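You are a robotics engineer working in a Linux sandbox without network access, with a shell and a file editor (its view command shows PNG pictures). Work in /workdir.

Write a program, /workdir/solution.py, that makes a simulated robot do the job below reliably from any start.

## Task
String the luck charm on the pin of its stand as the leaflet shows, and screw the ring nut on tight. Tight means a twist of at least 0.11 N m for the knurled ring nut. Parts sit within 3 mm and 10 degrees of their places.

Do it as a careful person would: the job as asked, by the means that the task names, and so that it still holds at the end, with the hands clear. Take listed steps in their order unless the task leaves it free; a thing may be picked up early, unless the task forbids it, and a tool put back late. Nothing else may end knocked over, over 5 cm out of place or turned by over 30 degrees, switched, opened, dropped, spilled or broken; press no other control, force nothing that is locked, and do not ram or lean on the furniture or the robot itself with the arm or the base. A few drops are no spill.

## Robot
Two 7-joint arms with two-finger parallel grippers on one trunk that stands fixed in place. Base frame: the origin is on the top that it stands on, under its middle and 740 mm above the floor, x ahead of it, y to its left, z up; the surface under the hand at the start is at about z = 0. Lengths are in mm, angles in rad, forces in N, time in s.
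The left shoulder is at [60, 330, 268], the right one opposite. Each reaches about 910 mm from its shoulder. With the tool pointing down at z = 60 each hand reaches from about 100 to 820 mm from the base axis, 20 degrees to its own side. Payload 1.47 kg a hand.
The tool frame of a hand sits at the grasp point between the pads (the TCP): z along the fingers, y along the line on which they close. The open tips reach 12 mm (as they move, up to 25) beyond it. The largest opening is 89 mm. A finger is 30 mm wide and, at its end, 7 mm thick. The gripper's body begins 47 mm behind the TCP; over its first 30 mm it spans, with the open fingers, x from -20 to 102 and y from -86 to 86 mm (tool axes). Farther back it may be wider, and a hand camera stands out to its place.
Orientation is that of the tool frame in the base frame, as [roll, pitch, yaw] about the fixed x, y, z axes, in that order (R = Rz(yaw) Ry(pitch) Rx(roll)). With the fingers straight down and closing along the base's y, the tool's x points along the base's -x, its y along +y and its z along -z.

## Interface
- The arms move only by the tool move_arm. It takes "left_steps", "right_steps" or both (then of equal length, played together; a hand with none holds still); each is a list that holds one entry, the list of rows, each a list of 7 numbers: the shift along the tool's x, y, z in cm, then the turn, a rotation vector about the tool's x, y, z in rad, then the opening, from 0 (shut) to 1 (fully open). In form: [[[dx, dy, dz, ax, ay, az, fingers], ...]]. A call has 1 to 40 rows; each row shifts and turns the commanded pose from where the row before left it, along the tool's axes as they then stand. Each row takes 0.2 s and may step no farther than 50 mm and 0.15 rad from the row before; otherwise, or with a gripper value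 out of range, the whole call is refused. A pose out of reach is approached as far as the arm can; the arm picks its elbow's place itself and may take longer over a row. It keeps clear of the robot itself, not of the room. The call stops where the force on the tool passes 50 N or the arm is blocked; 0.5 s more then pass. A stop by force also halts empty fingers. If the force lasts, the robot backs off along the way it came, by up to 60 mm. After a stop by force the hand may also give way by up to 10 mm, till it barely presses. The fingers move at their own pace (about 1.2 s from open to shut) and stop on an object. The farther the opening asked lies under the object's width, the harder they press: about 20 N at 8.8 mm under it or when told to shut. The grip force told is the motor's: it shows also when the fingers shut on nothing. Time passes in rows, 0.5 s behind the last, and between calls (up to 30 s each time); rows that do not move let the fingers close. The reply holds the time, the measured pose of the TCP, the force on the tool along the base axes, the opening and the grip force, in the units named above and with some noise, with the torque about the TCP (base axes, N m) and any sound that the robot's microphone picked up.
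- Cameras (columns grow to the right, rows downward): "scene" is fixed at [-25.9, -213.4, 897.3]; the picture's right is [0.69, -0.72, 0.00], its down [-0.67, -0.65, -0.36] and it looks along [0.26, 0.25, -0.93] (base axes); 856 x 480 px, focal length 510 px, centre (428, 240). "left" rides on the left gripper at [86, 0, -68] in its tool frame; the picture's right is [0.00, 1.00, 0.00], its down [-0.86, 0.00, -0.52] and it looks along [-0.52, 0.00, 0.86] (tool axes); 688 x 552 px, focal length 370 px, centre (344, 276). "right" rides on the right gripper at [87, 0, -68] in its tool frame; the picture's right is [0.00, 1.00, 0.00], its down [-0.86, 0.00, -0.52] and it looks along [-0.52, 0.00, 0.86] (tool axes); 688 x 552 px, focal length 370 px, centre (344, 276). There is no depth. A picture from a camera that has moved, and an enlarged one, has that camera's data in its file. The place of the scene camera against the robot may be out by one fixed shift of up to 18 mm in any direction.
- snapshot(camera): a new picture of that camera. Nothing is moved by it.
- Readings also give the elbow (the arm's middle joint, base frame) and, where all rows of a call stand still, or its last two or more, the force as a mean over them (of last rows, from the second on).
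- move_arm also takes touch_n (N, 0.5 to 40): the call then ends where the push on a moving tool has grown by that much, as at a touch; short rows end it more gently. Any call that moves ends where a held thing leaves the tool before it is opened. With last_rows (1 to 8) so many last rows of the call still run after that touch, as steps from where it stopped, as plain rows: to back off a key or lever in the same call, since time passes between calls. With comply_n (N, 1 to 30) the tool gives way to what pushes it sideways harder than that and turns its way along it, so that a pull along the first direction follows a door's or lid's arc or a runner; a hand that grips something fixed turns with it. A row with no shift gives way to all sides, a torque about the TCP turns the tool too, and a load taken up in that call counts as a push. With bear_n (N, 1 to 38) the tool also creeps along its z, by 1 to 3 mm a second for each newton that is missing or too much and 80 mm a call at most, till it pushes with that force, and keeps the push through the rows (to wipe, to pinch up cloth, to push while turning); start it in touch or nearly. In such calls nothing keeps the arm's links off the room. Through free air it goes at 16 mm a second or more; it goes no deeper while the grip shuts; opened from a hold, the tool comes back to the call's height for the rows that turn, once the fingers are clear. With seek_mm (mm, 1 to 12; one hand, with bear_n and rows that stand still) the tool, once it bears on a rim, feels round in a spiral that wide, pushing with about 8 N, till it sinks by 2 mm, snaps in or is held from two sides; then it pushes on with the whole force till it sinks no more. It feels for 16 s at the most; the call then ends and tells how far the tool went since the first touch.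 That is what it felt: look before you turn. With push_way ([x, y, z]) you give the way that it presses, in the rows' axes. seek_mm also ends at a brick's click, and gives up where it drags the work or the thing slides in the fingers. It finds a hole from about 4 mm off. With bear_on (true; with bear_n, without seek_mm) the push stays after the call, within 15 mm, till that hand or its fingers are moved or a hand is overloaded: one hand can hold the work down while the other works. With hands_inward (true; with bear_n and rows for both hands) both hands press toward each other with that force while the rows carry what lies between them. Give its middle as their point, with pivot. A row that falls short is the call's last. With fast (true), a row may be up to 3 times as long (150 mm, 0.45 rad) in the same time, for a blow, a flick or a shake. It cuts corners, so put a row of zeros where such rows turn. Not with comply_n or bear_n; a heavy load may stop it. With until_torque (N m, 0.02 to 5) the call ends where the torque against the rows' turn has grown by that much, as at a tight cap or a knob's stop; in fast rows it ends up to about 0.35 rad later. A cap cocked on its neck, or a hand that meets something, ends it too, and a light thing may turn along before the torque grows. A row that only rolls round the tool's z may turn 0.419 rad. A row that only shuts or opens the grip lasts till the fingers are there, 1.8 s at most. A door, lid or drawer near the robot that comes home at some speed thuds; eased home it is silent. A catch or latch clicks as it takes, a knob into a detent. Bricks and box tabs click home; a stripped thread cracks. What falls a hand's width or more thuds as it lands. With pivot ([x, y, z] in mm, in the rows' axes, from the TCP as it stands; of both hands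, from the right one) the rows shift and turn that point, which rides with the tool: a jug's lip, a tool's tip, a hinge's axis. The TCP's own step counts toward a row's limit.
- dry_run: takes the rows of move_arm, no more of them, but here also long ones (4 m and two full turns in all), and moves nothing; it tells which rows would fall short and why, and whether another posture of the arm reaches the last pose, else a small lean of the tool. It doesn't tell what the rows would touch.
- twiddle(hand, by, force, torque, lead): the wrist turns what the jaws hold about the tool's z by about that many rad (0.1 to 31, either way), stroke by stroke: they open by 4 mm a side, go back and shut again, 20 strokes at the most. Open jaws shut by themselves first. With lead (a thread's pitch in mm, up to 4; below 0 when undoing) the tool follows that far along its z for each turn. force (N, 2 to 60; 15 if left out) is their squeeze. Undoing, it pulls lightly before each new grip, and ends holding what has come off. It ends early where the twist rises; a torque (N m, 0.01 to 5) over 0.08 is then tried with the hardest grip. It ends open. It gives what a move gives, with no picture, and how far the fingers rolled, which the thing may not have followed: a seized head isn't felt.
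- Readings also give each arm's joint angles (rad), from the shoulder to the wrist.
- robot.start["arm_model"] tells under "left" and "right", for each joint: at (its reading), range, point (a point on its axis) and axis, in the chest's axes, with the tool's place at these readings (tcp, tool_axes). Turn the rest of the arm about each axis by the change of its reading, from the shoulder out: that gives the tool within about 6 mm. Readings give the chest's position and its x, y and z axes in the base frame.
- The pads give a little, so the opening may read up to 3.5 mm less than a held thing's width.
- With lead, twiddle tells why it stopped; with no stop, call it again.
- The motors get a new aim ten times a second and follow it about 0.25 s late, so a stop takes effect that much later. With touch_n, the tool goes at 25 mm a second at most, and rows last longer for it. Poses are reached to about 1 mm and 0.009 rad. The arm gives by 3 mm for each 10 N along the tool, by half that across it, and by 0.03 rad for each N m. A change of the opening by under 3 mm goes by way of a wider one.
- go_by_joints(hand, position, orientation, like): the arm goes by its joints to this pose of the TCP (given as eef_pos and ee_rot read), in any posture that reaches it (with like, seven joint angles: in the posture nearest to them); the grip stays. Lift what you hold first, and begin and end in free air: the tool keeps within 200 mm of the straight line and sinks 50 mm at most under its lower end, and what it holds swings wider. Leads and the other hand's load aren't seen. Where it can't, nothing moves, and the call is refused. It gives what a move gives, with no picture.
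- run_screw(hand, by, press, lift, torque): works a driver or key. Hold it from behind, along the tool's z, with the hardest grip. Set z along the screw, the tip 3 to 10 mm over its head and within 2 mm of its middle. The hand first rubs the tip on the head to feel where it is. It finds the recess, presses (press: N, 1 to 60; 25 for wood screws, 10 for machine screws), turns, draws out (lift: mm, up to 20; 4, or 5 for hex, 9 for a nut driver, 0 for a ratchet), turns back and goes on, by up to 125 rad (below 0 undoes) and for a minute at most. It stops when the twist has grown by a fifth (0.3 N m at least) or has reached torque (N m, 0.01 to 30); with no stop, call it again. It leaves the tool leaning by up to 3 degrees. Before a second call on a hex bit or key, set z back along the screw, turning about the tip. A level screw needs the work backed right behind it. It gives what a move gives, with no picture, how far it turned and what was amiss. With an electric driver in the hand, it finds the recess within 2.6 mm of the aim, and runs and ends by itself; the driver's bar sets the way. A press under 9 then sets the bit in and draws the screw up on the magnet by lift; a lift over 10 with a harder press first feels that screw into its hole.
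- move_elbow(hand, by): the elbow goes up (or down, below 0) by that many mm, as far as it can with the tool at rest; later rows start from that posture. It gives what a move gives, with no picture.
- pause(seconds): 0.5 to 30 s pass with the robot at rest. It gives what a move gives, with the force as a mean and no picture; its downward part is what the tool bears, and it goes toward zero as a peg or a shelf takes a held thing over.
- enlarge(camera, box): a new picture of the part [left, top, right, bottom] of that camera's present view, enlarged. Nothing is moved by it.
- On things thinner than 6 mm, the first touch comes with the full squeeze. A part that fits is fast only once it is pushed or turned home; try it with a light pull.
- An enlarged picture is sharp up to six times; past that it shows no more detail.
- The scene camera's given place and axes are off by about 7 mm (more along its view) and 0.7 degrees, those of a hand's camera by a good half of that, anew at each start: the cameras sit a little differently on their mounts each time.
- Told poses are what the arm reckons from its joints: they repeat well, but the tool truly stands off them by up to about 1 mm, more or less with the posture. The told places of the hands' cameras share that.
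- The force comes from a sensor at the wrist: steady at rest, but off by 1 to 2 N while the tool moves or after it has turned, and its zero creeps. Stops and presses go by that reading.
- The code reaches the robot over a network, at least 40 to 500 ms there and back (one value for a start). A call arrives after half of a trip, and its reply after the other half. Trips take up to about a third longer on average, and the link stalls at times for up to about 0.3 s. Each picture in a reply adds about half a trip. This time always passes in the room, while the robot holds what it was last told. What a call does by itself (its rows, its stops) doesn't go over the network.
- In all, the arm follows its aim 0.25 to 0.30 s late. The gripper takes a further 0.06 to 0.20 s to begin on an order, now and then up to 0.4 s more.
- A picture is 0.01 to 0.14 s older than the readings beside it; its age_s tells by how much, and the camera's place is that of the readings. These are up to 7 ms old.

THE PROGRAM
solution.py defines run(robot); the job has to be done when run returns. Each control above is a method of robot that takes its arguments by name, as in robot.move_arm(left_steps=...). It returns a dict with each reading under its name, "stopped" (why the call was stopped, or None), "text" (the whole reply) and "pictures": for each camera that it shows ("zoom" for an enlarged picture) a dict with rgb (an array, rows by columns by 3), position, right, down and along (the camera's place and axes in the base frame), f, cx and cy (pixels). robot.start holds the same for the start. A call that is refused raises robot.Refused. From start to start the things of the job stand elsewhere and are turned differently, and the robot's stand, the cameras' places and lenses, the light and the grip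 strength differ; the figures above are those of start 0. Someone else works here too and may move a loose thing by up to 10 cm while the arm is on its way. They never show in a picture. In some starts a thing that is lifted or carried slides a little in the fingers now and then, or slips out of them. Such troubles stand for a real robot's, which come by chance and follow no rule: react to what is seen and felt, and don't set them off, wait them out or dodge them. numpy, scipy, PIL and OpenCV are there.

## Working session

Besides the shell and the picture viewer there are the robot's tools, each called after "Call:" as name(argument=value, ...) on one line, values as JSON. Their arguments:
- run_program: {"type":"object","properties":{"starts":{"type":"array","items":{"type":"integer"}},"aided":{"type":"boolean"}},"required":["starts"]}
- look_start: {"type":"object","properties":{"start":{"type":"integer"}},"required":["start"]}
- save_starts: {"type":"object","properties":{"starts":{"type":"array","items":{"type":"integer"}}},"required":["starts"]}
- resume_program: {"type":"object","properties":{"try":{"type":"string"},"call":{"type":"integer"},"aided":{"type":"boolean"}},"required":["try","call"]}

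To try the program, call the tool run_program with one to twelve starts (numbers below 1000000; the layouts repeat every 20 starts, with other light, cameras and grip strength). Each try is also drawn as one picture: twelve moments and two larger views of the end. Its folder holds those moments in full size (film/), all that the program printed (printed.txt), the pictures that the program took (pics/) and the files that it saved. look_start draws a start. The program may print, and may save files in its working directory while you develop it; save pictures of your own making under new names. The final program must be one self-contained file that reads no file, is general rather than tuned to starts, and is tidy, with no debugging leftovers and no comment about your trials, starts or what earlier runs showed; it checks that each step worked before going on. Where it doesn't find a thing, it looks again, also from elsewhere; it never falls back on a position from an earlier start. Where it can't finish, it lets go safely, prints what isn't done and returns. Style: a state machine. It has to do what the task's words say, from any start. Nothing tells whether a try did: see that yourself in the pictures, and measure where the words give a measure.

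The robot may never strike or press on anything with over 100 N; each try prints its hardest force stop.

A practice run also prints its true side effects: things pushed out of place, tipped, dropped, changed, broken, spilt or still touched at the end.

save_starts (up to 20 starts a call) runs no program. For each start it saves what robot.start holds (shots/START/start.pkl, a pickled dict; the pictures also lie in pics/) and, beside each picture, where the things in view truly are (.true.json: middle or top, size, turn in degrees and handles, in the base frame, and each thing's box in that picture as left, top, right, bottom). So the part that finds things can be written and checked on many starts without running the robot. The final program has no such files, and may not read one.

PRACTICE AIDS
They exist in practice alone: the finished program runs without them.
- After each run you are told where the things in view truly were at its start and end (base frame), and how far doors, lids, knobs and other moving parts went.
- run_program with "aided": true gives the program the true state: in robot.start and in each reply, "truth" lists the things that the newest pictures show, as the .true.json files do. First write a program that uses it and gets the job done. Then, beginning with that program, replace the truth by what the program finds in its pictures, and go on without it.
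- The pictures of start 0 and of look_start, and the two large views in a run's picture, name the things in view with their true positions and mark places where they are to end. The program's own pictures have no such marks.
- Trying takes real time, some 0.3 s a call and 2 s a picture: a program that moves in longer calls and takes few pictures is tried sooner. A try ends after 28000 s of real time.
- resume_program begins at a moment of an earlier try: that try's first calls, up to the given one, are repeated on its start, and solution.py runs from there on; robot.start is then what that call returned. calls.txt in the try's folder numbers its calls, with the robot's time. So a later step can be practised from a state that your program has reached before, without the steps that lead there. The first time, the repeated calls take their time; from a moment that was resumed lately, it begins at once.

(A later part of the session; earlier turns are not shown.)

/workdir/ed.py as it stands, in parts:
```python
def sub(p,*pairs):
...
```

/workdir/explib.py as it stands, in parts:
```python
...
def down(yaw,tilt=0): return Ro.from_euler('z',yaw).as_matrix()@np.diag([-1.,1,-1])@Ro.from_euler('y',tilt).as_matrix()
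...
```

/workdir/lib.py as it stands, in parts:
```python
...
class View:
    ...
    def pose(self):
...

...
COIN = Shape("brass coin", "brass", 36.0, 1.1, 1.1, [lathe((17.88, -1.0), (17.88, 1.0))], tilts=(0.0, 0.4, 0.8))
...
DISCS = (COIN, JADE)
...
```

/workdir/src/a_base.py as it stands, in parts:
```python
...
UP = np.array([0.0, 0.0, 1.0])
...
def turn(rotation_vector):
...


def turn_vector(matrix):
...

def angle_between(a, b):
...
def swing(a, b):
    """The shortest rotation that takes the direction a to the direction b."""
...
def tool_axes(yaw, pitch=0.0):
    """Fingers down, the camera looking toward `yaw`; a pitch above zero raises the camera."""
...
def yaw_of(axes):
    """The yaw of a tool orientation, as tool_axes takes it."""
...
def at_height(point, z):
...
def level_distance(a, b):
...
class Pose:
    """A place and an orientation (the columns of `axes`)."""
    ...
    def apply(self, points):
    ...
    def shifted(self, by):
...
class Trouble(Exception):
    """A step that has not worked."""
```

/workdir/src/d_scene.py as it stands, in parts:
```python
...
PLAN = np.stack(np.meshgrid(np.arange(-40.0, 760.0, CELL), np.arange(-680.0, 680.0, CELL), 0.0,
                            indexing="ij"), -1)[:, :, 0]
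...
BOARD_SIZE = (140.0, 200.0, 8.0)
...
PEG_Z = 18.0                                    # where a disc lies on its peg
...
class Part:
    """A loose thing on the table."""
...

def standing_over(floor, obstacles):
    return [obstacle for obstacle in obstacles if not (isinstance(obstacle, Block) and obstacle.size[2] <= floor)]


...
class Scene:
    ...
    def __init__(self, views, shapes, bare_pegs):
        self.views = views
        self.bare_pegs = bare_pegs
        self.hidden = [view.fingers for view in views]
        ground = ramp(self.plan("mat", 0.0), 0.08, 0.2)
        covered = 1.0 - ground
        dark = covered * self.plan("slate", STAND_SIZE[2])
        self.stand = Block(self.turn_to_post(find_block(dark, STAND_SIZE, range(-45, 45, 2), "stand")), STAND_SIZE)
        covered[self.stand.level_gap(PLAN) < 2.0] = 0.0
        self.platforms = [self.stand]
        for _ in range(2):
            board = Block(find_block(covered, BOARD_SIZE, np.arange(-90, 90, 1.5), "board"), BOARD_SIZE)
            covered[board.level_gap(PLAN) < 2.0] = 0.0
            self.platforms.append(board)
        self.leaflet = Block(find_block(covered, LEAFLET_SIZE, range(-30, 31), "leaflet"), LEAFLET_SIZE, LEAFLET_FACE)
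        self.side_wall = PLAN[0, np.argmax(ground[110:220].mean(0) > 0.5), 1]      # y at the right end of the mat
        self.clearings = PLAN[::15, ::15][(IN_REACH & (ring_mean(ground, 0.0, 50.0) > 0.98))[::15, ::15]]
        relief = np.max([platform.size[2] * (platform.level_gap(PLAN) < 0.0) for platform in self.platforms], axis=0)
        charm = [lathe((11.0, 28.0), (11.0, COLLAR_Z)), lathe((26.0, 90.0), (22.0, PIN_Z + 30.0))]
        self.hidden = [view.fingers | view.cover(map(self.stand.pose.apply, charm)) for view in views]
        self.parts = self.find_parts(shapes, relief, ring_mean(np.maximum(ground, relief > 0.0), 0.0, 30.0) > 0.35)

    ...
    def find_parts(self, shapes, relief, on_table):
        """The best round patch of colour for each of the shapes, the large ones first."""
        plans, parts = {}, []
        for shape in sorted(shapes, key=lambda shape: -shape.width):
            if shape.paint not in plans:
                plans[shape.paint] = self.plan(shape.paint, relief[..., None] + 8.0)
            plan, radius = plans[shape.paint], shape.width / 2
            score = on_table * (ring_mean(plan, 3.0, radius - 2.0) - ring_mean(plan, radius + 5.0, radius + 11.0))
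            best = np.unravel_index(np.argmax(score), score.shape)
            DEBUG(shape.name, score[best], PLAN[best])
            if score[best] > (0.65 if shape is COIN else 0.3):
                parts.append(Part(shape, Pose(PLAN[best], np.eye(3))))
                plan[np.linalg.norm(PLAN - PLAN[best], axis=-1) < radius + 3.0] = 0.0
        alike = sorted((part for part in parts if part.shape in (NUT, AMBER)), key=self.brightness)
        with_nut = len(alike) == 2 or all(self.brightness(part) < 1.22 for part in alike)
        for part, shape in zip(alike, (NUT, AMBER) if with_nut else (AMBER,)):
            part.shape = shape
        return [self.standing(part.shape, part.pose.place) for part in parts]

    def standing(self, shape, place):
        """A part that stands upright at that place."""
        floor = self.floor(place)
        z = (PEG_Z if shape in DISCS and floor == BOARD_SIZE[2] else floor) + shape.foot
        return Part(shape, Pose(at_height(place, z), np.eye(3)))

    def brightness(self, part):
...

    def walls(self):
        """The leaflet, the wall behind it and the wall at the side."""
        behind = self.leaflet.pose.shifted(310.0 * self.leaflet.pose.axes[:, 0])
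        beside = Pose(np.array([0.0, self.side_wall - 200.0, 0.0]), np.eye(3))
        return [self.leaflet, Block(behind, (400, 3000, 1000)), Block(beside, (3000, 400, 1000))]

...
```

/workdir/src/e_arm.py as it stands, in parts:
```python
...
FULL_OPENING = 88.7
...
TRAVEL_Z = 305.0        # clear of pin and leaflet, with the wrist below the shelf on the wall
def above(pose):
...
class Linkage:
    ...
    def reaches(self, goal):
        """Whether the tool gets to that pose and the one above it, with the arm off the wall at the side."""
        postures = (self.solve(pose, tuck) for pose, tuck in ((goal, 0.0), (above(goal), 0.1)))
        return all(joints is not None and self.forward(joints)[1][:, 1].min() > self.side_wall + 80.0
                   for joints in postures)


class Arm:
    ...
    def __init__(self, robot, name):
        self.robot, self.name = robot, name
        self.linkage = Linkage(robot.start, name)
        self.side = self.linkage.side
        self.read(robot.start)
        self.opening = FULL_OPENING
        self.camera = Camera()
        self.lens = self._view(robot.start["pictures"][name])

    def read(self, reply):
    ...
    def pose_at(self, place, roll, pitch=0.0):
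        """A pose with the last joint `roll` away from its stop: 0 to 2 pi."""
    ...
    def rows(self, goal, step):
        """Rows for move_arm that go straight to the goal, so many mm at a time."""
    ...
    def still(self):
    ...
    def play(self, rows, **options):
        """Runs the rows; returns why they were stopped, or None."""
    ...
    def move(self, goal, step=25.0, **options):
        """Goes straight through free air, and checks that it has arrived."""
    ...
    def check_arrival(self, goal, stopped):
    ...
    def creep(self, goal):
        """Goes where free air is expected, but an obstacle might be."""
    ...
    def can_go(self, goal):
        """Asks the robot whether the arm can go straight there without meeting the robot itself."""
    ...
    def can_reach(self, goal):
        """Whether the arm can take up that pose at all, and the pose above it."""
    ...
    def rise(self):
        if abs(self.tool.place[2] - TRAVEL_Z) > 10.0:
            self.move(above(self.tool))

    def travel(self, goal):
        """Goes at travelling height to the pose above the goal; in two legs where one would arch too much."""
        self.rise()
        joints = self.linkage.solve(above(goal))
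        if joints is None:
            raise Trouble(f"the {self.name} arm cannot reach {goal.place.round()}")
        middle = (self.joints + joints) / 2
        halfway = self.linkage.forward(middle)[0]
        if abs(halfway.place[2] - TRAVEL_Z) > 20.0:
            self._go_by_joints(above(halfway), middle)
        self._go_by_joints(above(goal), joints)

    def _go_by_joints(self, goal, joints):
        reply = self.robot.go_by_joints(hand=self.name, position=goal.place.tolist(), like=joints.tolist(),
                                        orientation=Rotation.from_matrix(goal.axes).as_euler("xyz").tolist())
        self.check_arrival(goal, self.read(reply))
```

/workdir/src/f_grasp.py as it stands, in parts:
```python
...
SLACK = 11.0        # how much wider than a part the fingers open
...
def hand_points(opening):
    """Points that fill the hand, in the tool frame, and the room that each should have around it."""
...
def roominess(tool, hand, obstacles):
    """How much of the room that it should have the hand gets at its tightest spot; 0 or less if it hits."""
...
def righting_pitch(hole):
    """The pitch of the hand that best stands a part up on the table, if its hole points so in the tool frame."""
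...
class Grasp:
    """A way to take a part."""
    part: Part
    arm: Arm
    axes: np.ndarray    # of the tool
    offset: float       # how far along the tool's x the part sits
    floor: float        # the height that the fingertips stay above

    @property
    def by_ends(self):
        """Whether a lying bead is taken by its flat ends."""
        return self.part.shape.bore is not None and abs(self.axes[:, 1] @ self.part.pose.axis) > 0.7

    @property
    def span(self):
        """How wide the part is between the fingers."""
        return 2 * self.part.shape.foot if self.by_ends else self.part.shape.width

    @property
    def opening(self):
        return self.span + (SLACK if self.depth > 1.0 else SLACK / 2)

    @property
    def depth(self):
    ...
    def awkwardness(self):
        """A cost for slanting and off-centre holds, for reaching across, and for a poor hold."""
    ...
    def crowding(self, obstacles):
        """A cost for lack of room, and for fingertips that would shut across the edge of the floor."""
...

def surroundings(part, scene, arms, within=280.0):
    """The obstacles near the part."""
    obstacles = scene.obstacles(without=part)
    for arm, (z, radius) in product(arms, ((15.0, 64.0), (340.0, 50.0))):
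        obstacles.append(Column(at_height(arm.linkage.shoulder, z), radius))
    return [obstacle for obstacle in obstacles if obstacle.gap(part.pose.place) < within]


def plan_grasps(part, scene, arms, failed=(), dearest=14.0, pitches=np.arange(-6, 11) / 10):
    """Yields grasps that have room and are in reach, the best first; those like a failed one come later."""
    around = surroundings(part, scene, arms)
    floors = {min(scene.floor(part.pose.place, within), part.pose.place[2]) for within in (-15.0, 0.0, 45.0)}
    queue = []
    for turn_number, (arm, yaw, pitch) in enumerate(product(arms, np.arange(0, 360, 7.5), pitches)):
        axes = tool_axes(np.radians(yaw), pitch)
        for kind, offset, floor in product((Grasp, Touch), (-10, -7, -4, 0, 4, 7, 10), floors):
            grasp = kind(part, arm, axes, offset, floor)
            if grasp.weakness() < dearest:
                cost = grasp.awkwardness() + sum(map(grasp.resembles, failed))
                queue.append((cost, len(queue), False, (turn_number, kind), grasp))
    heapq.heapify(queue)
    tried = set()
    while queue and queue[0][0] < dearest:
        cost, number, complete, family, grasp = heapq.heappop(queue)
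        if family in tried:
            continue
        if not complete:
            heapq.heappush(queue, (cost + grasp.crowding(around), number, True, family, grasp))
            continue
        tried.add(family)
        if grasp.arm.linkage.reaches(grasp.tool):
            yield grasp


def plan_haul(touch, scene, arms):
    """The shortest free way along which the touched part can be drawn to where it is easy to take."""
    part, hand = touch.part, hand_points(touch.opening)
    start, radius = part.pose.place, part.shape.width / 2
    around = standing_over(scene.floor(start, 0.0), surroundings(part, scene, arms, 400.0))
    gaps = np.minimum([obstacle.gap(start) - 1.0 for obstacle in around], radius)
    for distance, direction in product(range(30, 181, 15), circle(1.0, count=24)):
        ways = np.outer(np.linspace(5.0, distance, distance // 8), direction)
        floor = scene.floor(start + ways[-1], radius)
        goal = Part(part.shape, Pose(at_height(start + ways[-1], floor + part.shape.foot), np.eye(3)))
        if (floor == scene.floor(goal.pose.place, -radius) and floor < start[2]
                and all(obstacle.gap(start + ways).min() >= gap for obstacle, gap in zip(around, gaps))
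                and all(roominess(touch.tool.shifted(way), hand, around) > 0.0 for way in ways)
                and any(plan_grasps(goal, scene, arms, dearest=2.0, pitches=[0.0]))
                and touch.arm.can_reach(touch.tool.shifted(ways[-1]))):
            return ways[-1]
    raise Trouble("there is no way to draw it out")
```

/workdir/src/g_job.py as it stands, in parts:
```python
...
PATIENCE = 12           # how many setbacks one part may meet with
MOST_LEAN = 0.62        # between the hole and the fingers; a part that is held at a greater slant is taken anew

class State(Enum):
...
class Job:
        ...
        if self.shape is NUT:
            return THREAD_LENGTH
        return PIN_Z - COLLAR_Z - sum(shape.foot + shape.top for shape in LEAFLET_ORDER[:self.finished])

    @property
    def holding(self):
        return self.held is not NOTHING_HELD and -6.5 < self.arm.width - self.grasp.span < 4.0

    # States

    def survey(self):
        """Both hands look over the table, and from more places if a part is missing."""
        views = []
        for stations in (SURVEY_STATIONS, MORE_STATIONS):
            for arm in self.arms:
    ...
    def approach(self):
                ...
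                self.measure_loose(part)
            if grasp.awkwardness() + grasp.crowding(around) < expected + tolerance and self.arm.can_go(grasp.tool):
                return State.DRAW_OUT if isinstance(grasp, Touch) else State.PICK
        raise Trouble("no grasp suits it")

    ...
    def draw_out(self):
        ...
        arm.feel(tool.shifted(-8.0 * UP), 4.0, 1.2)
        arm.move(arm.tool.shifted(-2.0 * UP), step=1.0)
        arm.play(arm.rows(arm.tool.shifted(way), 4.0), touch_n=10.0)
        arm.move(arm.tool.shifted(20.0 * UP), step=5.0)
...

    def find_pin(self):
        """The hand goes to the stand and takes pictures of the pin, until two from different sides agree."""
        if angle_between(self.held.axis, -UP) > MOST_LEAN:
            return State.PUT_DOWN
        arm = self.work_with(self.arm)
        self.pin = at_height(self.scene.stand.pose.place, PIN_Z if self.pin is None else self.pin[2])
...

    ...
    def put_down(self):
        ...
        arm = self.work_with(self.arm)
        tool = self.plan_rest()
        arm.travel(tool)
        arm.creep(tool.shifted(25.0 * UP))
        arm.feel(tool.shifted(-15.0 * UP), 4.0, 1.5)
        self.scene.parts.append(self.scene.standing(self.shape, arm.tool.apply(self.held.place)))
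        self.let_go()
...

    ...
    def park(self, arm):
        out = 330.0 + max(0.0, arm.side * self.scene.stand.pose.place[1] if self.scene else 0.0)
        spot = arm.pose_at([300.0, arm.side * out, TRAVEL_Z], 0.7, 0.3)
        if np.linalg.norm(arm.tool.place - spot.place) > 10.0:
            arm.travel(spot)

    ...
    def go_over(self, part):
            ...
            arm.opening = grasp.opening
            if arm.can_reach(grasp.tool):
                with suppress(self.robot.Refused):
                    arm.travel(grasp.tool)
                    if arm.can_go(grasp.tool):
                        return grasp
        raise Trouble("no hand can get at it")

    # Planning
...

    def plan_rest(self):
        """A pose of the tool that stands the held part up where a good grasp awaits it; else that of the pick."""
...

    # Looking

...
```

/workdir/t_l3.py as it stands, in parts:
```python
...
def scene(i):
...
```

```bash
cd /workdir && grep -h -A12 '^leaflet' runs/017_start0/out.txt | grep -E '^(amber|ring)' | head -8 | tr '\n' ';'; echo; for r in 016_start12 016_start19 016_start3 016_start8 016_start15 017_start5 017_start18; do grep -hE '^(amber bead|ring nut) ' runs/$r/out.txt | awk '{print $3}' | sort -n | head -4 | tr '\n' ' '; echo -n '| '; done; echo
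python3 - <<'E'
from ed import sub
sub('src/a_base.py','''    @property
    def axis(self):''','''    def toward(self, other, share):
        """The pose so far on the straight way to the other."""
        spin = turn_vector(self.axes.T @ other.axes)
        return Pose(self.place + share * (other.place - self.place), self.axes @ turn(share * spin))

    @property
    def axis(self):''')
sub('src/d_scene.py',
'''        self.side_wall = PLAN[0, np.argmax(ground[110:220].mean(0) > 0.5), 1]      # y at the right end of the mat
''','''        self.side_wall = PLAN[0, np.argmax(ground[110:220].mean(0) > 0.5), 1] - 15.0    # just right of the mat
''',
'''    def walls(self):
''','''    def ledges(self):
        """Places where a disc comes to lie aslant on the edge of a board."""
        x, y = np.divide(BOARD_SIZE[:2], 2) + 10.0
        rim = [*product((-x, x), range(-80, 81, 20), [0.0]), *product(range(-50, 51, 20), (-y, y), [0.0])]
        return np.concatenate([board.pose.apply(rim) for board in self.platforms if board is not self.stand])

    def walls(self):
''')
sub('src/e_arm.py',
'self.side_wall + 80.0','self.side_wall + 95.0',
'''        self.opening = FULL_OPENING
        self.camera''','''        self.opening = FULL_OPENING
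        self.perch = above(self.tool)       # where it has last come down from
        self.camera''',
'''        if abs(self.tool.place[2] - TRAVEL_Z) > 10.0:
            self.move(above(self.tool))
''','''        """Goes straight to travelling height; where the robot's own body bars that, back to where it came from."""
        if abs(self.tool.place[2] - TRAVEL_Z) > 10.0:
            stopped = self.play(self.rows(above(self.tool), 25.0) + self.still())
            self.check_arrival(self.tool, stopped)
        if abs(self.tool.place[2] - TRAVEL_Z) > 10.0:
            self.creep(self.perch)
''',
'''        self._go_by_joints(above(goal), joints)

''','''        self._go_by_joints(above(goal), joints)
        self.perch = self.tool

    def get_over(self, goal):
        """Travels to above the goal, if it can; tells whether it is there and can go down."""
        if self.can_reach(goal):
            with suppress(self.robot.Refused):
                self.travel(goal)
                return self.can_go(goal)
        return False

''')
sub('src/f_grasp.py',
'''def surroundings(''','''class Glance(Grasp):
    """No hold at all, but a place from which to see better how a part lies."""

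    @property
    def tool(self):
        return Pose(self.part.pose.place + 70.0 * UP, self.axes)

    def weakness(self):
        return np.inf if self.offset else 11.5


def surroundings(''',
'product((Grasp, Touch), (-10','product((Grasp, Touch, Glance), (-10',
'''        goal = Part(part.shape, Pose(at_height(start + ways[-1], floor + part.shape.foot), np.eye(3)))
''','''        goal = at_rest(part.shape, part.pose.shifted(ways[-1]), floor)
''',
'dearest=2.0, pitches=[0.0]','dearest=2.0 if goal.pose.axis[2] > 0.5 else 6.0, pitches=[0.0]')
sub('src/d_scene.py','''def standing_over(''','''def at_rest(shape, pose, floor):
    """The part as it comes to rest on that floor, when it is let go in that pose."""
    if abs(pose.axis[2]) > 0.8 or shape in DISCS:
        return Part(shape, Pose(at_height(pose.place, floor + shape.foot), np.eye(3)))
    return Part(shape, Pose(at_height(pose.place, floor + shape.width / 2), swing(UP, at_height(pose.axis, 0.0))))


def standing_over(''',
'''        return [self.standing(part.shape, part.pose.place) for part in parts]

    def standing(self, shape, place):
        """A part that stands upright at that place."""
        floor = self.floor(place)
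        z = (PEG_Z if shape in DISCS and floor == BOARD_SIZE[2] else floor) + shape.foot
        return Part(shape, Pose(at_height(place, z), np.eye(3)))
''','''        return [self.resting(part.shape, part.pose) for part in parts]

    def resting(self, shape, pose):
        """The part as it is expected to rest under that pose: a disc on a board has a peg, one at its edge slants."""
        floor = self.floor(pose.place)
        if shape in DISCS and floor == BOARD_SIZE[2]:
            floor = PEG_Z
        elif shape in DISCS:
            floor += 0.6 * (self.floor(pose.place, 14.0) - floor)
        return at_rest(shape, pose, floor)
''')
s=open('src/g_job.py').read()
a=s.index('    def plan_rest'); b=s.index('    # Looking')
s=s[:a]+'''    def plan_rests(self):
        """Yields poses of the tool that stand the held part up where a good grasp awaits it, the nearest first."""
        arm, shape, hand = self.arm, self.shape, hand_points(self.shape.width + SLACK)
        pitch = righting_pitch(self.held.axis)
        z = -(np.concatenate([hand[0], self.held.apply(shape.solids[0])]) @ tool_axes(0.0, pitch)[2]).min()
        spots = sorted(self.scene.ledges() if shape is COIN else self.scene.clearings,
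                       key=lambda spot: level_distance(spot, arm.tool.place))
        for spot, swivel in product(spots[:90:2], (0.0, 0.8, -0.8, 1.6, -1.6, 2.6, -2.6)):
            axes = tool_axes(yaw_of(arm.tool.axes) + swivel, pitch)
            tool = Pose(at_height(spot - axes @ self.held.place, z + self.scene.floor(spot, 20.0)), axes)
            part = self.scene.resting(shape, tool @ self.held)
            dearest = 1.5 if part.pose.axis[2] > 0.5 else 3.2
            if (roominess(tool.shifted(5.0 * UP), hand, surroundings(part, self.scene, self.arms)) > 0.7
                    and arm.linkage.reaches(tool)
                    and any(plan_grasps(part, self.scene, self.fetchers, dearest=dearest, pitches=(-0.6, 0.0, 0.9)))):
                yield tool
        yield self.grasp.tool

'''+s[b:]
open('src/g_job.py','w').write(s)
sub('src/g_job.py',
'''        tool = self.plan_rest()
        arm.travel(tool)
''','''        tool = next((tool for tool in self.plan_rests() if self.skim_to(tool) or arm.get_over(tool)), None)
        if tool is None:
            raise Trouble("there is no place to put it down")
''',
'self.scene.standing(self.shape, arm.tool.apply(self.held.place))','self.scene.resting(self.shape, arm.tool @ self.held)',
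'''            if arm.can_reach(grasp.tool):
                with suppress(self.robot.Refused):
                    arm.travel(grasp.tool)
                    if arm.can_go(grasp.tool):
                        return grasp
        raise Trouble("no hand can get at it")
''','''            if arm.get_over(grasp.tool):
                return grasp
        raise Trouble("no hand can get at it")

    def skim_to(self, goal):
        """The hand goes low over the table to above the goal, if that way is free; tells whether it is there."""
        arm, hand, obstacles = self.arm, hand_points(self.shape.width + SLACK), self.scene.obstacles()
        for lift in (0.0, 35.0, 70.0):
            first, last = arm.tool.shifted(lift * UP), goal.shifted((25.0 + lift) * UP)
            if all(roominess(first.toward(last, share), hand, obstacles) > 0.7 for share in np.linspace(0.0, 1.0, 30)):
                arm.move(first, step=8.0)
                if arm.can_go(last):
                    arm.move(last, step=8.0, touch_n=7.0)
                    return True
                break
        return False
''',
'''        out = 330.0 + max(0.0, arm.side * self.scene.stand.pose.place[1] if self.scene else 0.0)
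        spot = arm.pose_at([300.0, arm.side * out, TRAVEL_Z], 0.7, 0.3)
''','''        y = max(arm.side * 540.0, self.scene.side_wall + 175.0) if self.scene else arm.linkage.shoulder[1]
        spot = arm.pose_at([300.0, y, TRAVEL_Z], 0.7)
''',
'''        if angle_between(self.held.axis, -UP) > MOST_LEAN:
            return State.PUT_DOWN
''','''        if self.held_poorly:
            return State.PUT_DOWN
''',
'''    # States
''','''    @property
    def held_poorly(self):
        """Whether the part slants too much for the pin, or is a coin that the pads have only by their very ends."""
        return (angle_between(self.held.axis, -UP) > MOST_LEAN
                or self.holding and self.shape is COIN and self.grasp.depth < 1.0)

    # States
''',
'''            if grasp.awkwardness() + grasp.crowding(around) < expected + tolerance and self.arm.can_go(grasp.tool):
''','''            suits = grasp.awkwardness() + grasp.crowding(around) < expected + tolerance
            if suits and not isinstance(grasp, Glance) and self.arm.can_go(grasp.tool):
''',
'arm.move(arm.tool.shifted(-2.0 * UP), step=1.0)','arm.move(arm.tool.shifted(-3.0 * UP), step=1.0)',
'touch_n=10.0)','touch_n=15.0)',
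'MOST_LEAN = 0.62        # between the hole and the fingers; a part that is held at a greater slant is taken anew','MOST_LEAN = 0.62        # between a hole and the fingers, at the pin')
sub('src/x_drop.py','if angle_between(self.held.axis, -UP) > MOST_LEAN:','if self.held_poorly:')
E
./mk.sh; grep -n "def survey" -A28 src/g_job.py
```

```text
amber bead 0.98 [308. 148.   0.];ring nut 0.95 [352. -90.   0.];amber bead 0.98 [308. 148.   0.];ring nut 0.47 [180. 616.   0.];amber bead 0.98 [308. 148.   0.];ring nut 0.57 [240. 622.   0.];amber bead 0.98 [308. 150.   0.];ring nut 0.52 [244. 626.   0.];
0.82 0.82 0.82 0.82 | 0.82 0.85 0.89 0.9 | 0.79 0.81 0.83 0.84 | 0.43 0.7 0.9 0.95 | 0.78 0.78 0.78 0.79 | 0.74 0.74 0.75 0.75 | 0.24 0.83 0.86 0.92 | 
104:    def survey(self):
105-        """Both hands look over the table, and from more places if a part is missing."""
106-        views = []
107-        for stations in (SURVEY_STATIONS, MORE_STATIONS):
108-            for arm in self.arms:
109-                views += self.look_around(arm, stations)
110-            try:
111-                for arm in self.arms:
112-                    arm.camera.calibrate([view for view in views if view.camera is arm.camera])
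113-                self.scene = Scene(views, self.wanted + (AMBER, ONYX), self.bare_pegs)
114-            except Trouble:
115-                if stations is MORE_STATIONS:
116-                    raise
117-                continue
118-            for arm in self.arms:
119-                arm.linkage.side_wall = self.scene.side_wall
120-            if self.holding:
121-                return State.FIND_PIN
122-            if len(self.scene.parts_of(self.shape)) == self.wanted.count(self.shape):
123-                self.offered = False
124-                break
125-        return State.FIND_PIN if self.offered else State.APPROACH
126-
127-    def approach(self):
128-        """The open hand goes to just above the next part and measures it, until its grasp suits what it sees."""
129-        parts = self.scene.parts_of(self.shape)
130-        if not parts:
131-            raise Trouble("it is nowhere to be seen")
132-        part = min(parts, key=lambda part: self.scene.stand.gap(part.pose.place))
```

```bash
cd /workdir && ls && wc -l src/*.py && cat mk.sh && cat src/a_base.py src/b_camera.py
```

```text
ba0.py
col.py
dist.py
ed.py
explib.py
geo.py
leaf.py
lg.py
lib.py
mk.sh
mkdata.py
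mont.py
out.txt
p.sh
pics
prof.py
runs
sd.py
shots
show.py
sm.py
solution.py
src
start0
t_cal.py
t_cal2.py
t_cmd.py
t_ik.py
t_l.py
t_l2.py
t_l3.py
t_loose.py
t_map.py
t_mc.py
t_nut.py
t_nut2.py
t_on.py
t_opt.py
t_opt2.py
t_p2.py
t_pin.py
t_plan.py
t_prof.py
t_sc.py
t_scale.py
t_stand.py
t_wall.py
t_x.py
tr.py
v
  107 src/a_base.py
  191 src/b_camera.py
  189 src/c_shape.py
  231 src/d_scene.py
  205 src/e_arm.py
  184 src/f_grasp.py
  474 src/g_job.py
   30 src/x_cap.py
   20 src/x_data.py
   47 src/x_drop.py
   28 src/x_flat.py
   69 src/x_nut.py
   37 src/x_torque.py
   42 src/z_log.py
 1854 total
#!/bin/bash
cd /workdir
cat src/[a-h]_*.py > lib.py; echo "
def DEBUG(*a): print(*[round(float(x),2) if isinstance(x,(float,np.floating)) else x for x in a])" >> lib.py
cat lib.py $1 src/z_log.py > solution.py
"""String the luck charm on the pin of its stand and screw the ring nut on tight.

The job is a state machine (class Job).  Both hand cameras survey the table and calibrate their own
mounts from the overlap of their pictures.  Each part is then measured from near by, picked up,
measured again in the fingers together with the tip of the pin, and lowered over the pin with a force
guard.  Lengths are in mm, angles in rad, places in the base frame unless a name says otherwise.
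"""
import heapq
from contextlib import suppress
from dataclasses import dataclass
from enum import Enum, auto
from functools import cached_property, lru_cache
from itertools import combinations, product

import cv2
import numpy as np
from scipy.optimize import least_squares
from scipy.spatial.transform import Rotation

# --------------------------------------------------------------------------------------- geometry

UP = np.array([0.0, 0.0, 1.0])
FINGERS_DOWN = np.diag([-1.0, 1.0, -1.0])


def unit(vector):
    return vector / np.linalg.norm(vector, axis=-1, keepdims=True)


def turn(rotation_vector):
    return Rotation.from_rotvec(rotation_vector).as_matrix()


def turn_vector(matrix):
    return Rotation.from_matrix(matrix).as_rotvec()


def angle_between(a, b):
    return np.arctan2(np.linalg.norm(np.cross(a, b)), a @ b)


def swing(a, b):
    """The shortest rotation that takes the direction a to the direction b."""
    axis = np.cross(a, b)
    return turn(axis * angle_between(a, b) / max(np.linalg.norm(axis), 1e-12))


def tool_axes(yaw, pitch=0.0):
    """Fingers down, the camera looking toward `yaw`; a pitch above zero raises the camera."""
    return turn(yaw * UP) @ FINGERS_DOWN @ turn([0.0, pitch, 0.0])


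def yaw_of(axes):
    """The yaw of a tool orientation, as tool_axes takes it."""
    return np.arctan2(-axes[0, 1], axes[1, 1])


def at_height(point, z):
    return np.array([point[0], point[1], z], float)


def level_distance(a, b):
    return np.hypot(a[0] - b[0], a[1] - b[1])


def meeting_point(origins, targets):
    """Where the rays from the origins through the targets come nearest to each other, and by how much they miss it."""
    across = [np.eye(3) - np.outer(ray, ray) for ray in unit(np.subtract(targets, origins))]
    point = np.linalg.solve(sum(across), sum(a @ origin for a, origin in zip(across, origins)))
    return point, max(np.linalg.norm(a @ (point - origin)) for a, origin in zip(across, origins))


def ramp(value, zero, one):
    return np.clip((value - zero) / (one - zero), 0.0, 1.0)


@dataclass
class Pose:
    """A place and an orientation (the columns of `axes`)."""
    place: np.ndarray
    axes: np.ndarray

    def __matmul__(self, other):
        return Pose(self.place + self.axes @ other.place, self.axes @ other.axes)

    def inverse(self):
        return Pose(-self.axes.T @ self.place, self.axes.T)

    def apply(self, points):
        return np.asarray(points) @ self.axes.T + self.place

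    def shifted(self, by):
        return Pose(self.place + by, self.axes)

    def toward(self, other, share):
        """The pose so far on the straight way to the other."""
        spin = turn_vector(self.axes.T @ other.axes)
        return Pose(self.place + share * (other.place - self.place), self.axes @ turn(share * spin))

    @property
    def axis(self):
        return self.axes[:, 2]


class Trouble(Exception):
    """A step that has not worked."""


# ---------------------------------------------------------------------------------------- cameras

TABLE_TINT = np.array([0.87, 1.0, 0.92])    # the green mat, where white paper is neutral

# Hue (degrees: from, to) and least saturation of each material.
PAINTS = {
    "rosewood": (13.0, 33.0, 0.30),
    "lacquer": (-15.0, 13.0, 0.40),
    "porcelain": (200.0, 245.0, 0.25),
    "jade": (115.0, 165.0, 0.25),
    "brass": (34.0, 68.0, 0.35),
}
GREYS = {"slate": 1.15, "onyx": 0.8}        # the lightest that each gets, as a multiple of the mat


class Camera:
    """What is learnt about a hand camera: its colour cast and the error of its told mount."""

    def __init__(self):
        self.calibrated = False
        self.balance = np.ones(3)
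        self.error = Pose(np.zeros(3), np.eye(3))
        self.offset = np.zeros(3)       # between its told places and those of the tool

    def calibrate(self, views):
        if not self.calibrated:
            self.learn_colours(views)
            self.learn_mount(views)
            self.calibrated = True

    def learn_colours(self, views):
        """The mat fills most of a survey picture and is its greenest large area."""
        pixels = np.concatenate([view.rgb[:300:4, ::4].reshape(-1, 3) for view in views]) + 1.0
        green = pixels[:, 1] / np.sqrt(pixels[:, 0] * pixels[:, 2])
        low, high = np.percentile(green, [10, 80])
        mat = pixels[abs(green - high) < 0.5 * (high - low)]
        self.balance = TABLE_TINT / np.median(mat / mat[:, 1:2], axis=0)

    def learn_mount(self, views):
        """Finds the mount for which the rays of matching picture features meet."""
        matcher = cv2.BFMatcher()
        pairs = []
        for a, b in combinations(views, 2):
            if min(len(a.features[0]), len(b.features[0])) < 8:
                continue
            if np.linalg.norm(a.told.place - b.told.place) < 15.0:
                continue
            good = [(best.queryIdx, best.trainIdx)
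                    for best, second in matcher.knnMatch(a.features[1], b.features[1], 2)
                    if best.distance < 0.7 * second.distance]
            if good:
                in_a, in_b = np.transpose(good)
                pairs.append((a, b, a.features[0][in_a], b.features[0][in_b]))
        if not pairs:
            raise Trouble("the pictures of a hand camera have nothing in common")

        def misses(x):
            error, found = Pose(x[:3], turn(x[3:])), []
            for a, b, rays_a, rays_b in pairs:
                pose_a, pose_b = a.told @ error, b.told @ error
                rays_b = rays_b @ pose_b.axes.T
                plane_a = np.cross(pose_b.place - pose_a.place, rays_a @ pose_a.axes.T)
                plane_b = np.cross(pose_b.place - pose_a.place, rays_b)
                found.append(a.f * (plane_a * rays_b).sum(1) / np.sqrt((plane_a ** 2 + plane_b ** 2).sum(1)))
            return np.concatenate(found)

        x = np.zeros(6)
        for pixels in (4.0, 1.0, 0.4):
            x = least_squares(misses, x, loss="cauchy", f_scale=pixels, x_scale=[1.0] * 3 + [0.003] * 3).x
        if np.sum(abs(misses(x)) < 0.5) < 80 or np.linalg.norm(x[:3]) > 30.0:
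            raise Trouble("a hand camera could not be calibrated")
        self.error = Pose(x[:3], turn(x[3:]))
        self.offset = np.linalg.lstsq(np.vstack([np.hstack([view.tool.axes, np.eye(3)]) for view in views]),
                                      np.concatenate([view.tool.place - view.told.place for view in views]),
                                      rcond=None)[0][3:]


class View:
    """One picture of a hand camera, with the pose of the tool when it was taken."""

    def __init__(self, picture, camera, tool, opening):
        self.rgb = np.asarray(picture["rgb"], np.uint8)
        self.camera = camera
        axes = np.column_stack([picture["right"], picture["down"], picture["along"]])
        self.told = Pose(np.array(picture["position"], float), turn(turn_vector(axes)))
        self.tool = tool
        self.opening = opening
        self.f = float(picture["f"])
        self.centre = np.array([picture["cx"], picture["cy"]], float) - 0.5

    @property
    def pose(self):
        return self.told.shifted(self.camera.offset) @ self.camera.error

    def project(self, points):
        local = self.pose.inverse().apply(points)
        return self.centre + self.f * local[..., :2] / np.maximum(local[..., 2:], 1.0)

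    def local_rays(self, pixels):
        flat = (np.asarray(pixels, float) - self.centre) / self.f
        return unit(np.concatenate([flat, np.ones(flat.shape[:-1] + (1,))], -1))

    def on_plane(self, pixels, point, normal=UP):
        pose = self.pose
        rays = self.local_rays(pixels) @ pose.axes.T
        return pose.place + rays * np.asarray((point - pose.place) @ normal / (rays @ normal))[..., None]

    def scale(self, point):
        """Pixels to the mm at that point."""
        return self.f / max(self.pose.inverse().apply(point)[2], 1.0)

    def sample(self, image, points, outside=0.0):
        """The values of an image of this view at points in the room."""
        return sample(image, self.project(points), outside)

    def cover(self, solids):
        """A mask of the pixels that the convex solids (each a cloud of points) take up."""
        mask = np.zeros(self.rgb.shape[:2], np.uint8)
        for solid in solids:
            corners = np.clip(self.project(solid), -8000, 8000).round().astype(np.int32)
            cv2.fillConvexPoly(mask, cv2.convexHull(corners), 1)
        return mask

    @cached_property
    def fingers(self):
        """A generous mask of the hand's own fingers."""
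        inner = self.opening / 2 - 3.0
        solids = [self.tool.apply(list(product((-17, 17), side * np.array([inner, inner + thick]), (-50, end))))
                  for side in (-1, 1) for thick, end in ((17, 27), (40, -18))]
        return self.cover(solids)

    @cached_property
    def features(self):
        grey = cv2.cvtColor(self.rgb, cv2.COLOR_RGB2GRAY)
        sift = cv2.SIFT_create(nfeatures=1500, contrastThreshold=0.005, edgeThreshold=20, sigma=1.3)
        spots, looks = sift.detectAndCompute(grey, 1 - self.fingers)
        pixels = np.reshape([spot.pt for spot in spots], (-1, 2)) - 0.25     # SIFT's own offset
        return self.local_rays(pixels), unit(np.sqrt(looks)) if spots else None

    @property
    @lru_cache(maxsize=2)
    def colour(self):
        return cv2.GaussianBlur((self.rgb * self.camera.balance).astype(np.float32), (0, 0), 0.8)

    @property
    @lru_cache(maxsize=2)
    def hsv(self):
        hsv = cv2.cvtColor(self.colour, cv2.COLOR_RGB2HSV)
        hsv[..., 0] = (hsv[..., 0] + 60.0) % 360.0 - 60.0
        return hsv

    @property
    @lru_cache(maxsize=2)
    def tone(self):
        return np.sqrt(self.colour)

    @property
    @lru_cache(maxsize=2)
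    def darkness(self):
        return -np.log(self.colour.mean(2) + 5.0)

    @cached_property
    def mat_value(self):
        """How light the mat is, which tells the exposure."""
        mat = self.likeness("mat") > 0.5
        return np.median(self.hsv[..., 2][mat] if mat.any() else self.hsv[..., 2])

    @lru_cache(maxsize=3)
    def likeness(self, paint):
        """For each pixel, from 0 to 1: how much it looks like that material."""
        hue, saturation, value = np.moveaxis(self.hsv, -1, 0)
        if paint in PAINTS:
            first, last, least = PAINTS[paint]
            return (ramp(hue, first - 3, first + 3) * ramp(hue, last + 3, last - 3)
                    * ramp(saturation, least - 0.07, least + 0.07) * ramp(saturation * value, 4.0, 9.0))
        if paint in GREYS:
            return ((1 - self.likeness("mat")) * ramp(saturation, 0.3, 0.2)
                    * ramp(value / self.mat_value / GREYS[paint], 1.1, 0.9))
        red, green, blue = np.moveaxis(cv2.blur(self.colour, (3, 3)) + 1.0, -1, 0)
        return ramp(green / np.sqrt(red * blue), 1.04, 1.08) * ramp(saturation, 0.28, 0.22)


def sample(image, pixels, outside=0.0):
    """Interpolated values of an image at an array of (column, row)."""
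    grid = np.asarray(pixels, np.float32)
    grid = grid.reshape(-1, grid.shape[-2] if grid.ndim > 1 else 1, 2)
    values = cv2.remap(image, grid, None, cv2.INTER_LINEAR, borderMode=cv2.BORDER_CONSTANT,
                       borderValue=(outside,) * 3)
    return values.reshape(np.shape(pixels)[:-1] + image.shape[2:])
```

```bash
cd /workdir && cat src/c_shape.py
```

```text
# ----------------------------------------------------------------------------------- parts, shapes

def circle(radius, z=0.0, count=48):
    angles = np.linspace(0.0, 2 * np.pi, count, endpoint=False)
    return np.column_stack([radius * np.cos(angles), radius * np.sin(angles), np.full(count, z)])


def lathe(*profile):
    """A convex turned solid about z, as a cloud of points; the profile holds (radius, z)."""
    return np.concatenate([circle(radius, z) for radius, z in profile])


def hoop(radius, wire, z):
    """An upright ring, as short convex pieces."""
    section = circle(wire, count=10) + [radius, 0.0, 0.0]
    cuts = [section @ turn([0.0, angle, 0.0]).T + z * UP for angle in np.linspace(0.0, 2 * np.pi, 13)]
    return [np.concatenate(ends) for ends in zip(cuts, cuts[1:])]


@dataclass(eq=False)
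class Shape:
    """A kind of thing, with its hole along z and its origin where the fingers take it."""
    name: str
    paint: str
    width: float
    foot: float                 # from the origin down to the lower face
    top: float                  # from the origin up to the highest point
    solids: list
    bore: tuple = None          # radius and z of the hole's dark rim
    tilts: tuple = (0.0, 0.4, np.pi / 2)    # from upright, at which it may come to rest

    def outline(self, pose, view, spacing=1.0):
        """Points of the shape that lie on its outline in the view, and the outward picture normals."""
        solids = [pose.apply(solid) for solid in self.solids]
        step = spacing * view.scale(pose.place)
        points, normals = [], []
        for solid in solids:
            pixels = view.project(solid)
            order = cv2.convexHull(pixels.astype(np.float32), returnPoints=False)[:, 0]
            sides = np.roll(pixels[order], -1, 0) - pixels[order]
            lengths = np.linalg.norm(sides, axis=1)
            ends = np.concatenate([[0.0], np.cumsum(lengths)])
            at = np.arange(step / 2, ends[-1], step)
            i = np.searchsorted(ends, at) - 1
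            share = ((at - ends[i]) / lengths[i])[:, None]
            points.append((1 - share) * solid[order[i]] + share * solid[np.roll(order, -1)[i]])
            normals.append(sides[i, ::-1] * [1, -1] / lengths[i, None])
        points, normals = np.concatenate(points), np.concatenate(normals)
        if len(solids) > 1:
            outside = sample(view.cover(solids), view.project(points) + 2.0 * normals, 1) == 0
            return points[outside], normals[outside]
        return points, normals

    def bore_rim(self, pose, view):
        """The same for the rim of the hole, if an end of it faces the camera."""
        facing = unit(view.pose.place - pose.place) @ pose.axis
        if self.bore is None or abs(facing) < 0.5:
            return None
        points = pose.apply(circle(self.bore[0], np.sign(facing) * self.bore[1], 24))
        pixels = view.project(points)
        normals = unit((np.roll(pixels, -1, 0) - np.roll(pixels, 1, 0))[:, ::-1] * [1, -1])
        return points, normals * np.sign(((pixels - pixels.mean(0)) * normals).sum(1))[:, None]


def bead(name, paint, width, height, end_width):
    """A bead whose side is half an ellipse."""
    angles = np.linspace(-np.pi / 2, np.pi / 2, 15)
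    side = zip((end_width + (width - end_width) * np.cos(angles)) / 2, height * np.sin(angles) / 2)
    return Shape(name, paint, width, height / 2, height / 2, [lathe(*side)], bore=(2.55, height / 2 - 0.5))


ROSEWOOD = bead("rosewood bead", "rosewood", 24.0, 18.0, 15.0)
LACQUER = bead("lacquer bead", "lacquer", 25.8, 26.2, 14.5)
PORCELAIN = bead("porcelain bead", "porcelain", 22.0, 16.9, 14.1)
JADE = Shape("jade disc", "jade", 38.5, 4.5, 4.5, [lathe((19.0, -3.35), (19.0, 3.35))], tilts=(0.0, 0.4, 0.8))
COIN = Shape("brass coin", "brass", 36.0, 1.1, 1.1, [lathe((17.88, -1.0), (17.88, 1.0))], tilts=(0.0, 0.4, 0.8))
NUT = Shape("ring nut", "brass", 22.0, 8.0, 29.0,
            [lathe((9.8, -8.0), (10.8, -7.0), (10.8, 3.7), (10.4, 4.7), (9.6, 5.1)),
             lathe((8.7, 5.0), (6.9, 8.2), (2.9, 10.3)), *hoop(9.0, 1.63, 18.1)], tilts=(0.0, 0.4, np.pi / 2, 1.94))
AMBER = bead("amber bead", "brass", 24.0, 20.0, 14.0)
ONYX = bead("onyx bead", "onyx", 22.0, 17.0, 13.3)
PIN_TIP = Shape("pin", "brass", 4.0, 9.0, 0.0, [lathe((1.0, 0.0), (2.02, -1.1), (2.02, -9.0))])

DISCS = (COIN, JADE)
LEAFLET_ORDER = (ROSEWOOD, COIN, JADE, LACQUER, JADE, COIN, PORCELAIN, NUT)


# ------------------------------------------------------------------- fitting a shape to pictures

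def find_edges(view, inside, points, normals, reach):
    """Seeks a sharp edge across an expected outline, preferring that of the area which the image `inside` marks.

    Returns for each point the normal of the plane through the camera and that edge, and whether an
    edge was found within `reach` mm.
    """
    scale = view.scale(points.mean(0))
    band = max(2, round(0.6 * scale))
    span = max(2, round(reach * scale))
    offsets = np.arange(-span - band, span + band + 1)
    pixels, tangents = view.project(points), normals[:, ::-1] * [1, -1]
    grid = pixels[:, None] + offsets[:, None] * normals[:, None]
    tones = np.mean([sample(view.tone, grid + along * tangents[:, None], np.nan) for along in (-2, 0, 2)], axis=0)
    sharpness = np.nan_to_num(np.linalg.norm(np.gradient(tones, axis=1), axis=2))
    total = np.cumsum(sample(inside, grid), axis=1)
    contrast = (2 * total[:, band:-band] - total[:, :-2 * band] - total[:, 2 * band:]) / band
    merit = np.sqrt(sharpness[:, band:-band]) * (1.0 + contrast) * (1.0 - 0.4 * (offsets[band:-band] / span) ** 2)
    rows, best = np.arange(len(points)), np.argmax(merit, axis=1)
    near = best[:, None] + band + np.arange(-2, 3)
    weight = sharpness[rows[:, None], near] ** 2 + 1e-9
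    pixels = pixels + normals * ((weight * offsets[near]).sum(1) / weight.sum(1))[:, None]
    planes = unit(np.cross(view.local_rays(pixels), view.local_rays(pixels + tangents)))
    return planes @ view.pose.axes.T, sharpness[rows, best + band] > 2.5 * np.median(sharpness, axis=1) + 0.02


def fit(shape, guess, view, leeway, frame=np.eye(3)):
    """The pose near the guess at which the shape's outline lies on the edges in the view.

    `leeway` tells how far off the guess may be: three shifts and three turns along the axes of
    `frame`.  Returns the pose and the share of the outline that has been found.
    """
    pose, share = guess, 0.0
    prior = np.kron(np.eye(2), frame.T) / np.array(leeway)[:, None]
    for reach in np.minimum([2.0, 1.4, 0.9, 0.6, 0.4], shape.width / 10):
        rows, misses, found = [], [], []
        for inside, mark in ((view.likeness(shape.paint), shape.outline(pose, view, min(0.8, shape.width / 12))),
                             (view.darkness, shape.bore_rim(pose, view))):
            if mark is not None:
                planes, seen = find_edges(view, inside, *mark, reach)
                rows.append(np.hstack([planes, np.cross(mark[0] - pose.place, planes)]))
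                misses.append(((view.pose.place - mark[0]) * planes).sum(1))
                found.append(seen)
        rows, misses, found = np.concatenate(rows), np.concatenate(misses), np.concatenate(found)
        off = np.concatenate([pose.place - guess.place, turn_vector(pose.axes @ guess.axes.T)])
        change = np.zeros(6)
        for tolerance in reach * np.array([1.0, 0.5, 0.3, 0.25, 0.25]):
            weight = found / np.hypot(1.0, (misses - rows @ change) / tolerance) / 0.35
            change = np.linalg.lstsq(np.vstack([rows * weight[:, None], prior]),
                                     np.concatenate([misses * weight, -prior @ off]), rcond=None)[0]
        pose = Pose(pose.place + change[:3], turn(change[3:]) @ pose.axes)
        share = np.mean(found & (abs(misses - rows @ change) < 0.2))
    return pose, share


@dataclass
class Match:
    """A pose at which a shape has been found in a picture."""
    pose: Pose
    sure: float     # from 0 to 1
    length: int     # of its outline

    def weight(self):
        """How much of the picture it explains."""
        return self.sure * np.sqrt(self.length)


def search(shape, guess, view, radius):
    """Slides the shape across the view to where its outline has its colour inside and another outside.
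    The match is as sure as that contrast is high."""
    scale, step = view.scale(guess.place), min(0.7, shape.width / 13)
    points, normals = shape.outline(guess, view, shape.width / 14)
    steps = np.arange(-radius, radius + 0.1, step) * scale
    shifts = np.stack(np.meshgrid(steps, steps), -1).reshape(-1, 1, 2)
    inner, outer = (view.project(points) + shifts + side * 1.1 * step * scale * normals for side in (-1, 1))
    jump = np.linalg.norm(sample(view.tone, inner) - sample(view.tone, outer, np.nan), axis=2)
    like = view.likeness(shape.paint)
    contrast = np.nan_to_num(sample(like, inner) * (jump + 1.0 - sample(like, outer)) / (jump + 1.5)).mean(1)
    best = np.argmax(contrast)
    place = view.on_plane(view.project(guess.place) + shifts[best, 0], guess.place, view.pose.axis)
    return Match(Pose(place, guess.axes), contrast[best], len(points))


def resting_attitudes(shape, tilt):
    """Orientations in which the shape may rest with its hole that far from upright."""
    spins = np.linspace(0.0, np.pi, 6 if shape is NUT else 1, endpoint=False)
    headings = np.linspace(0.0, 2 * np.pi, 1 + round(15 * np.sin(tilt)), endpoint=False)
    return [turn(heading * UP) @ turn([0.0, tilt, 0.0]) @ turn(spin * UP) for heading, spin in product(headings, spins)]


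def best_fit(shape, guesses, view, radius, leeway, frame=np.eye(3), nudges=()):
    """Seeks the shape about each of the guesses, and fits the likeliest, also after each of the nudges."""
    found = sorted((search(shape, guess, view, radius) for guess in guesses), key=Match.weight, reverse=True)
    matches = []
    for start in [match.pose for match in found[:3]] + [found[0].pose @ nudge for nudge in nudges]:
        pose, share = fit(shape, start, view, leeway, frame)
        there = search(shape, pose, view, 0.0)
        matches.append(Match(pose, np.sqrt(share * there.sure), there.length))
    return max(matches, key=Match.weight)
```

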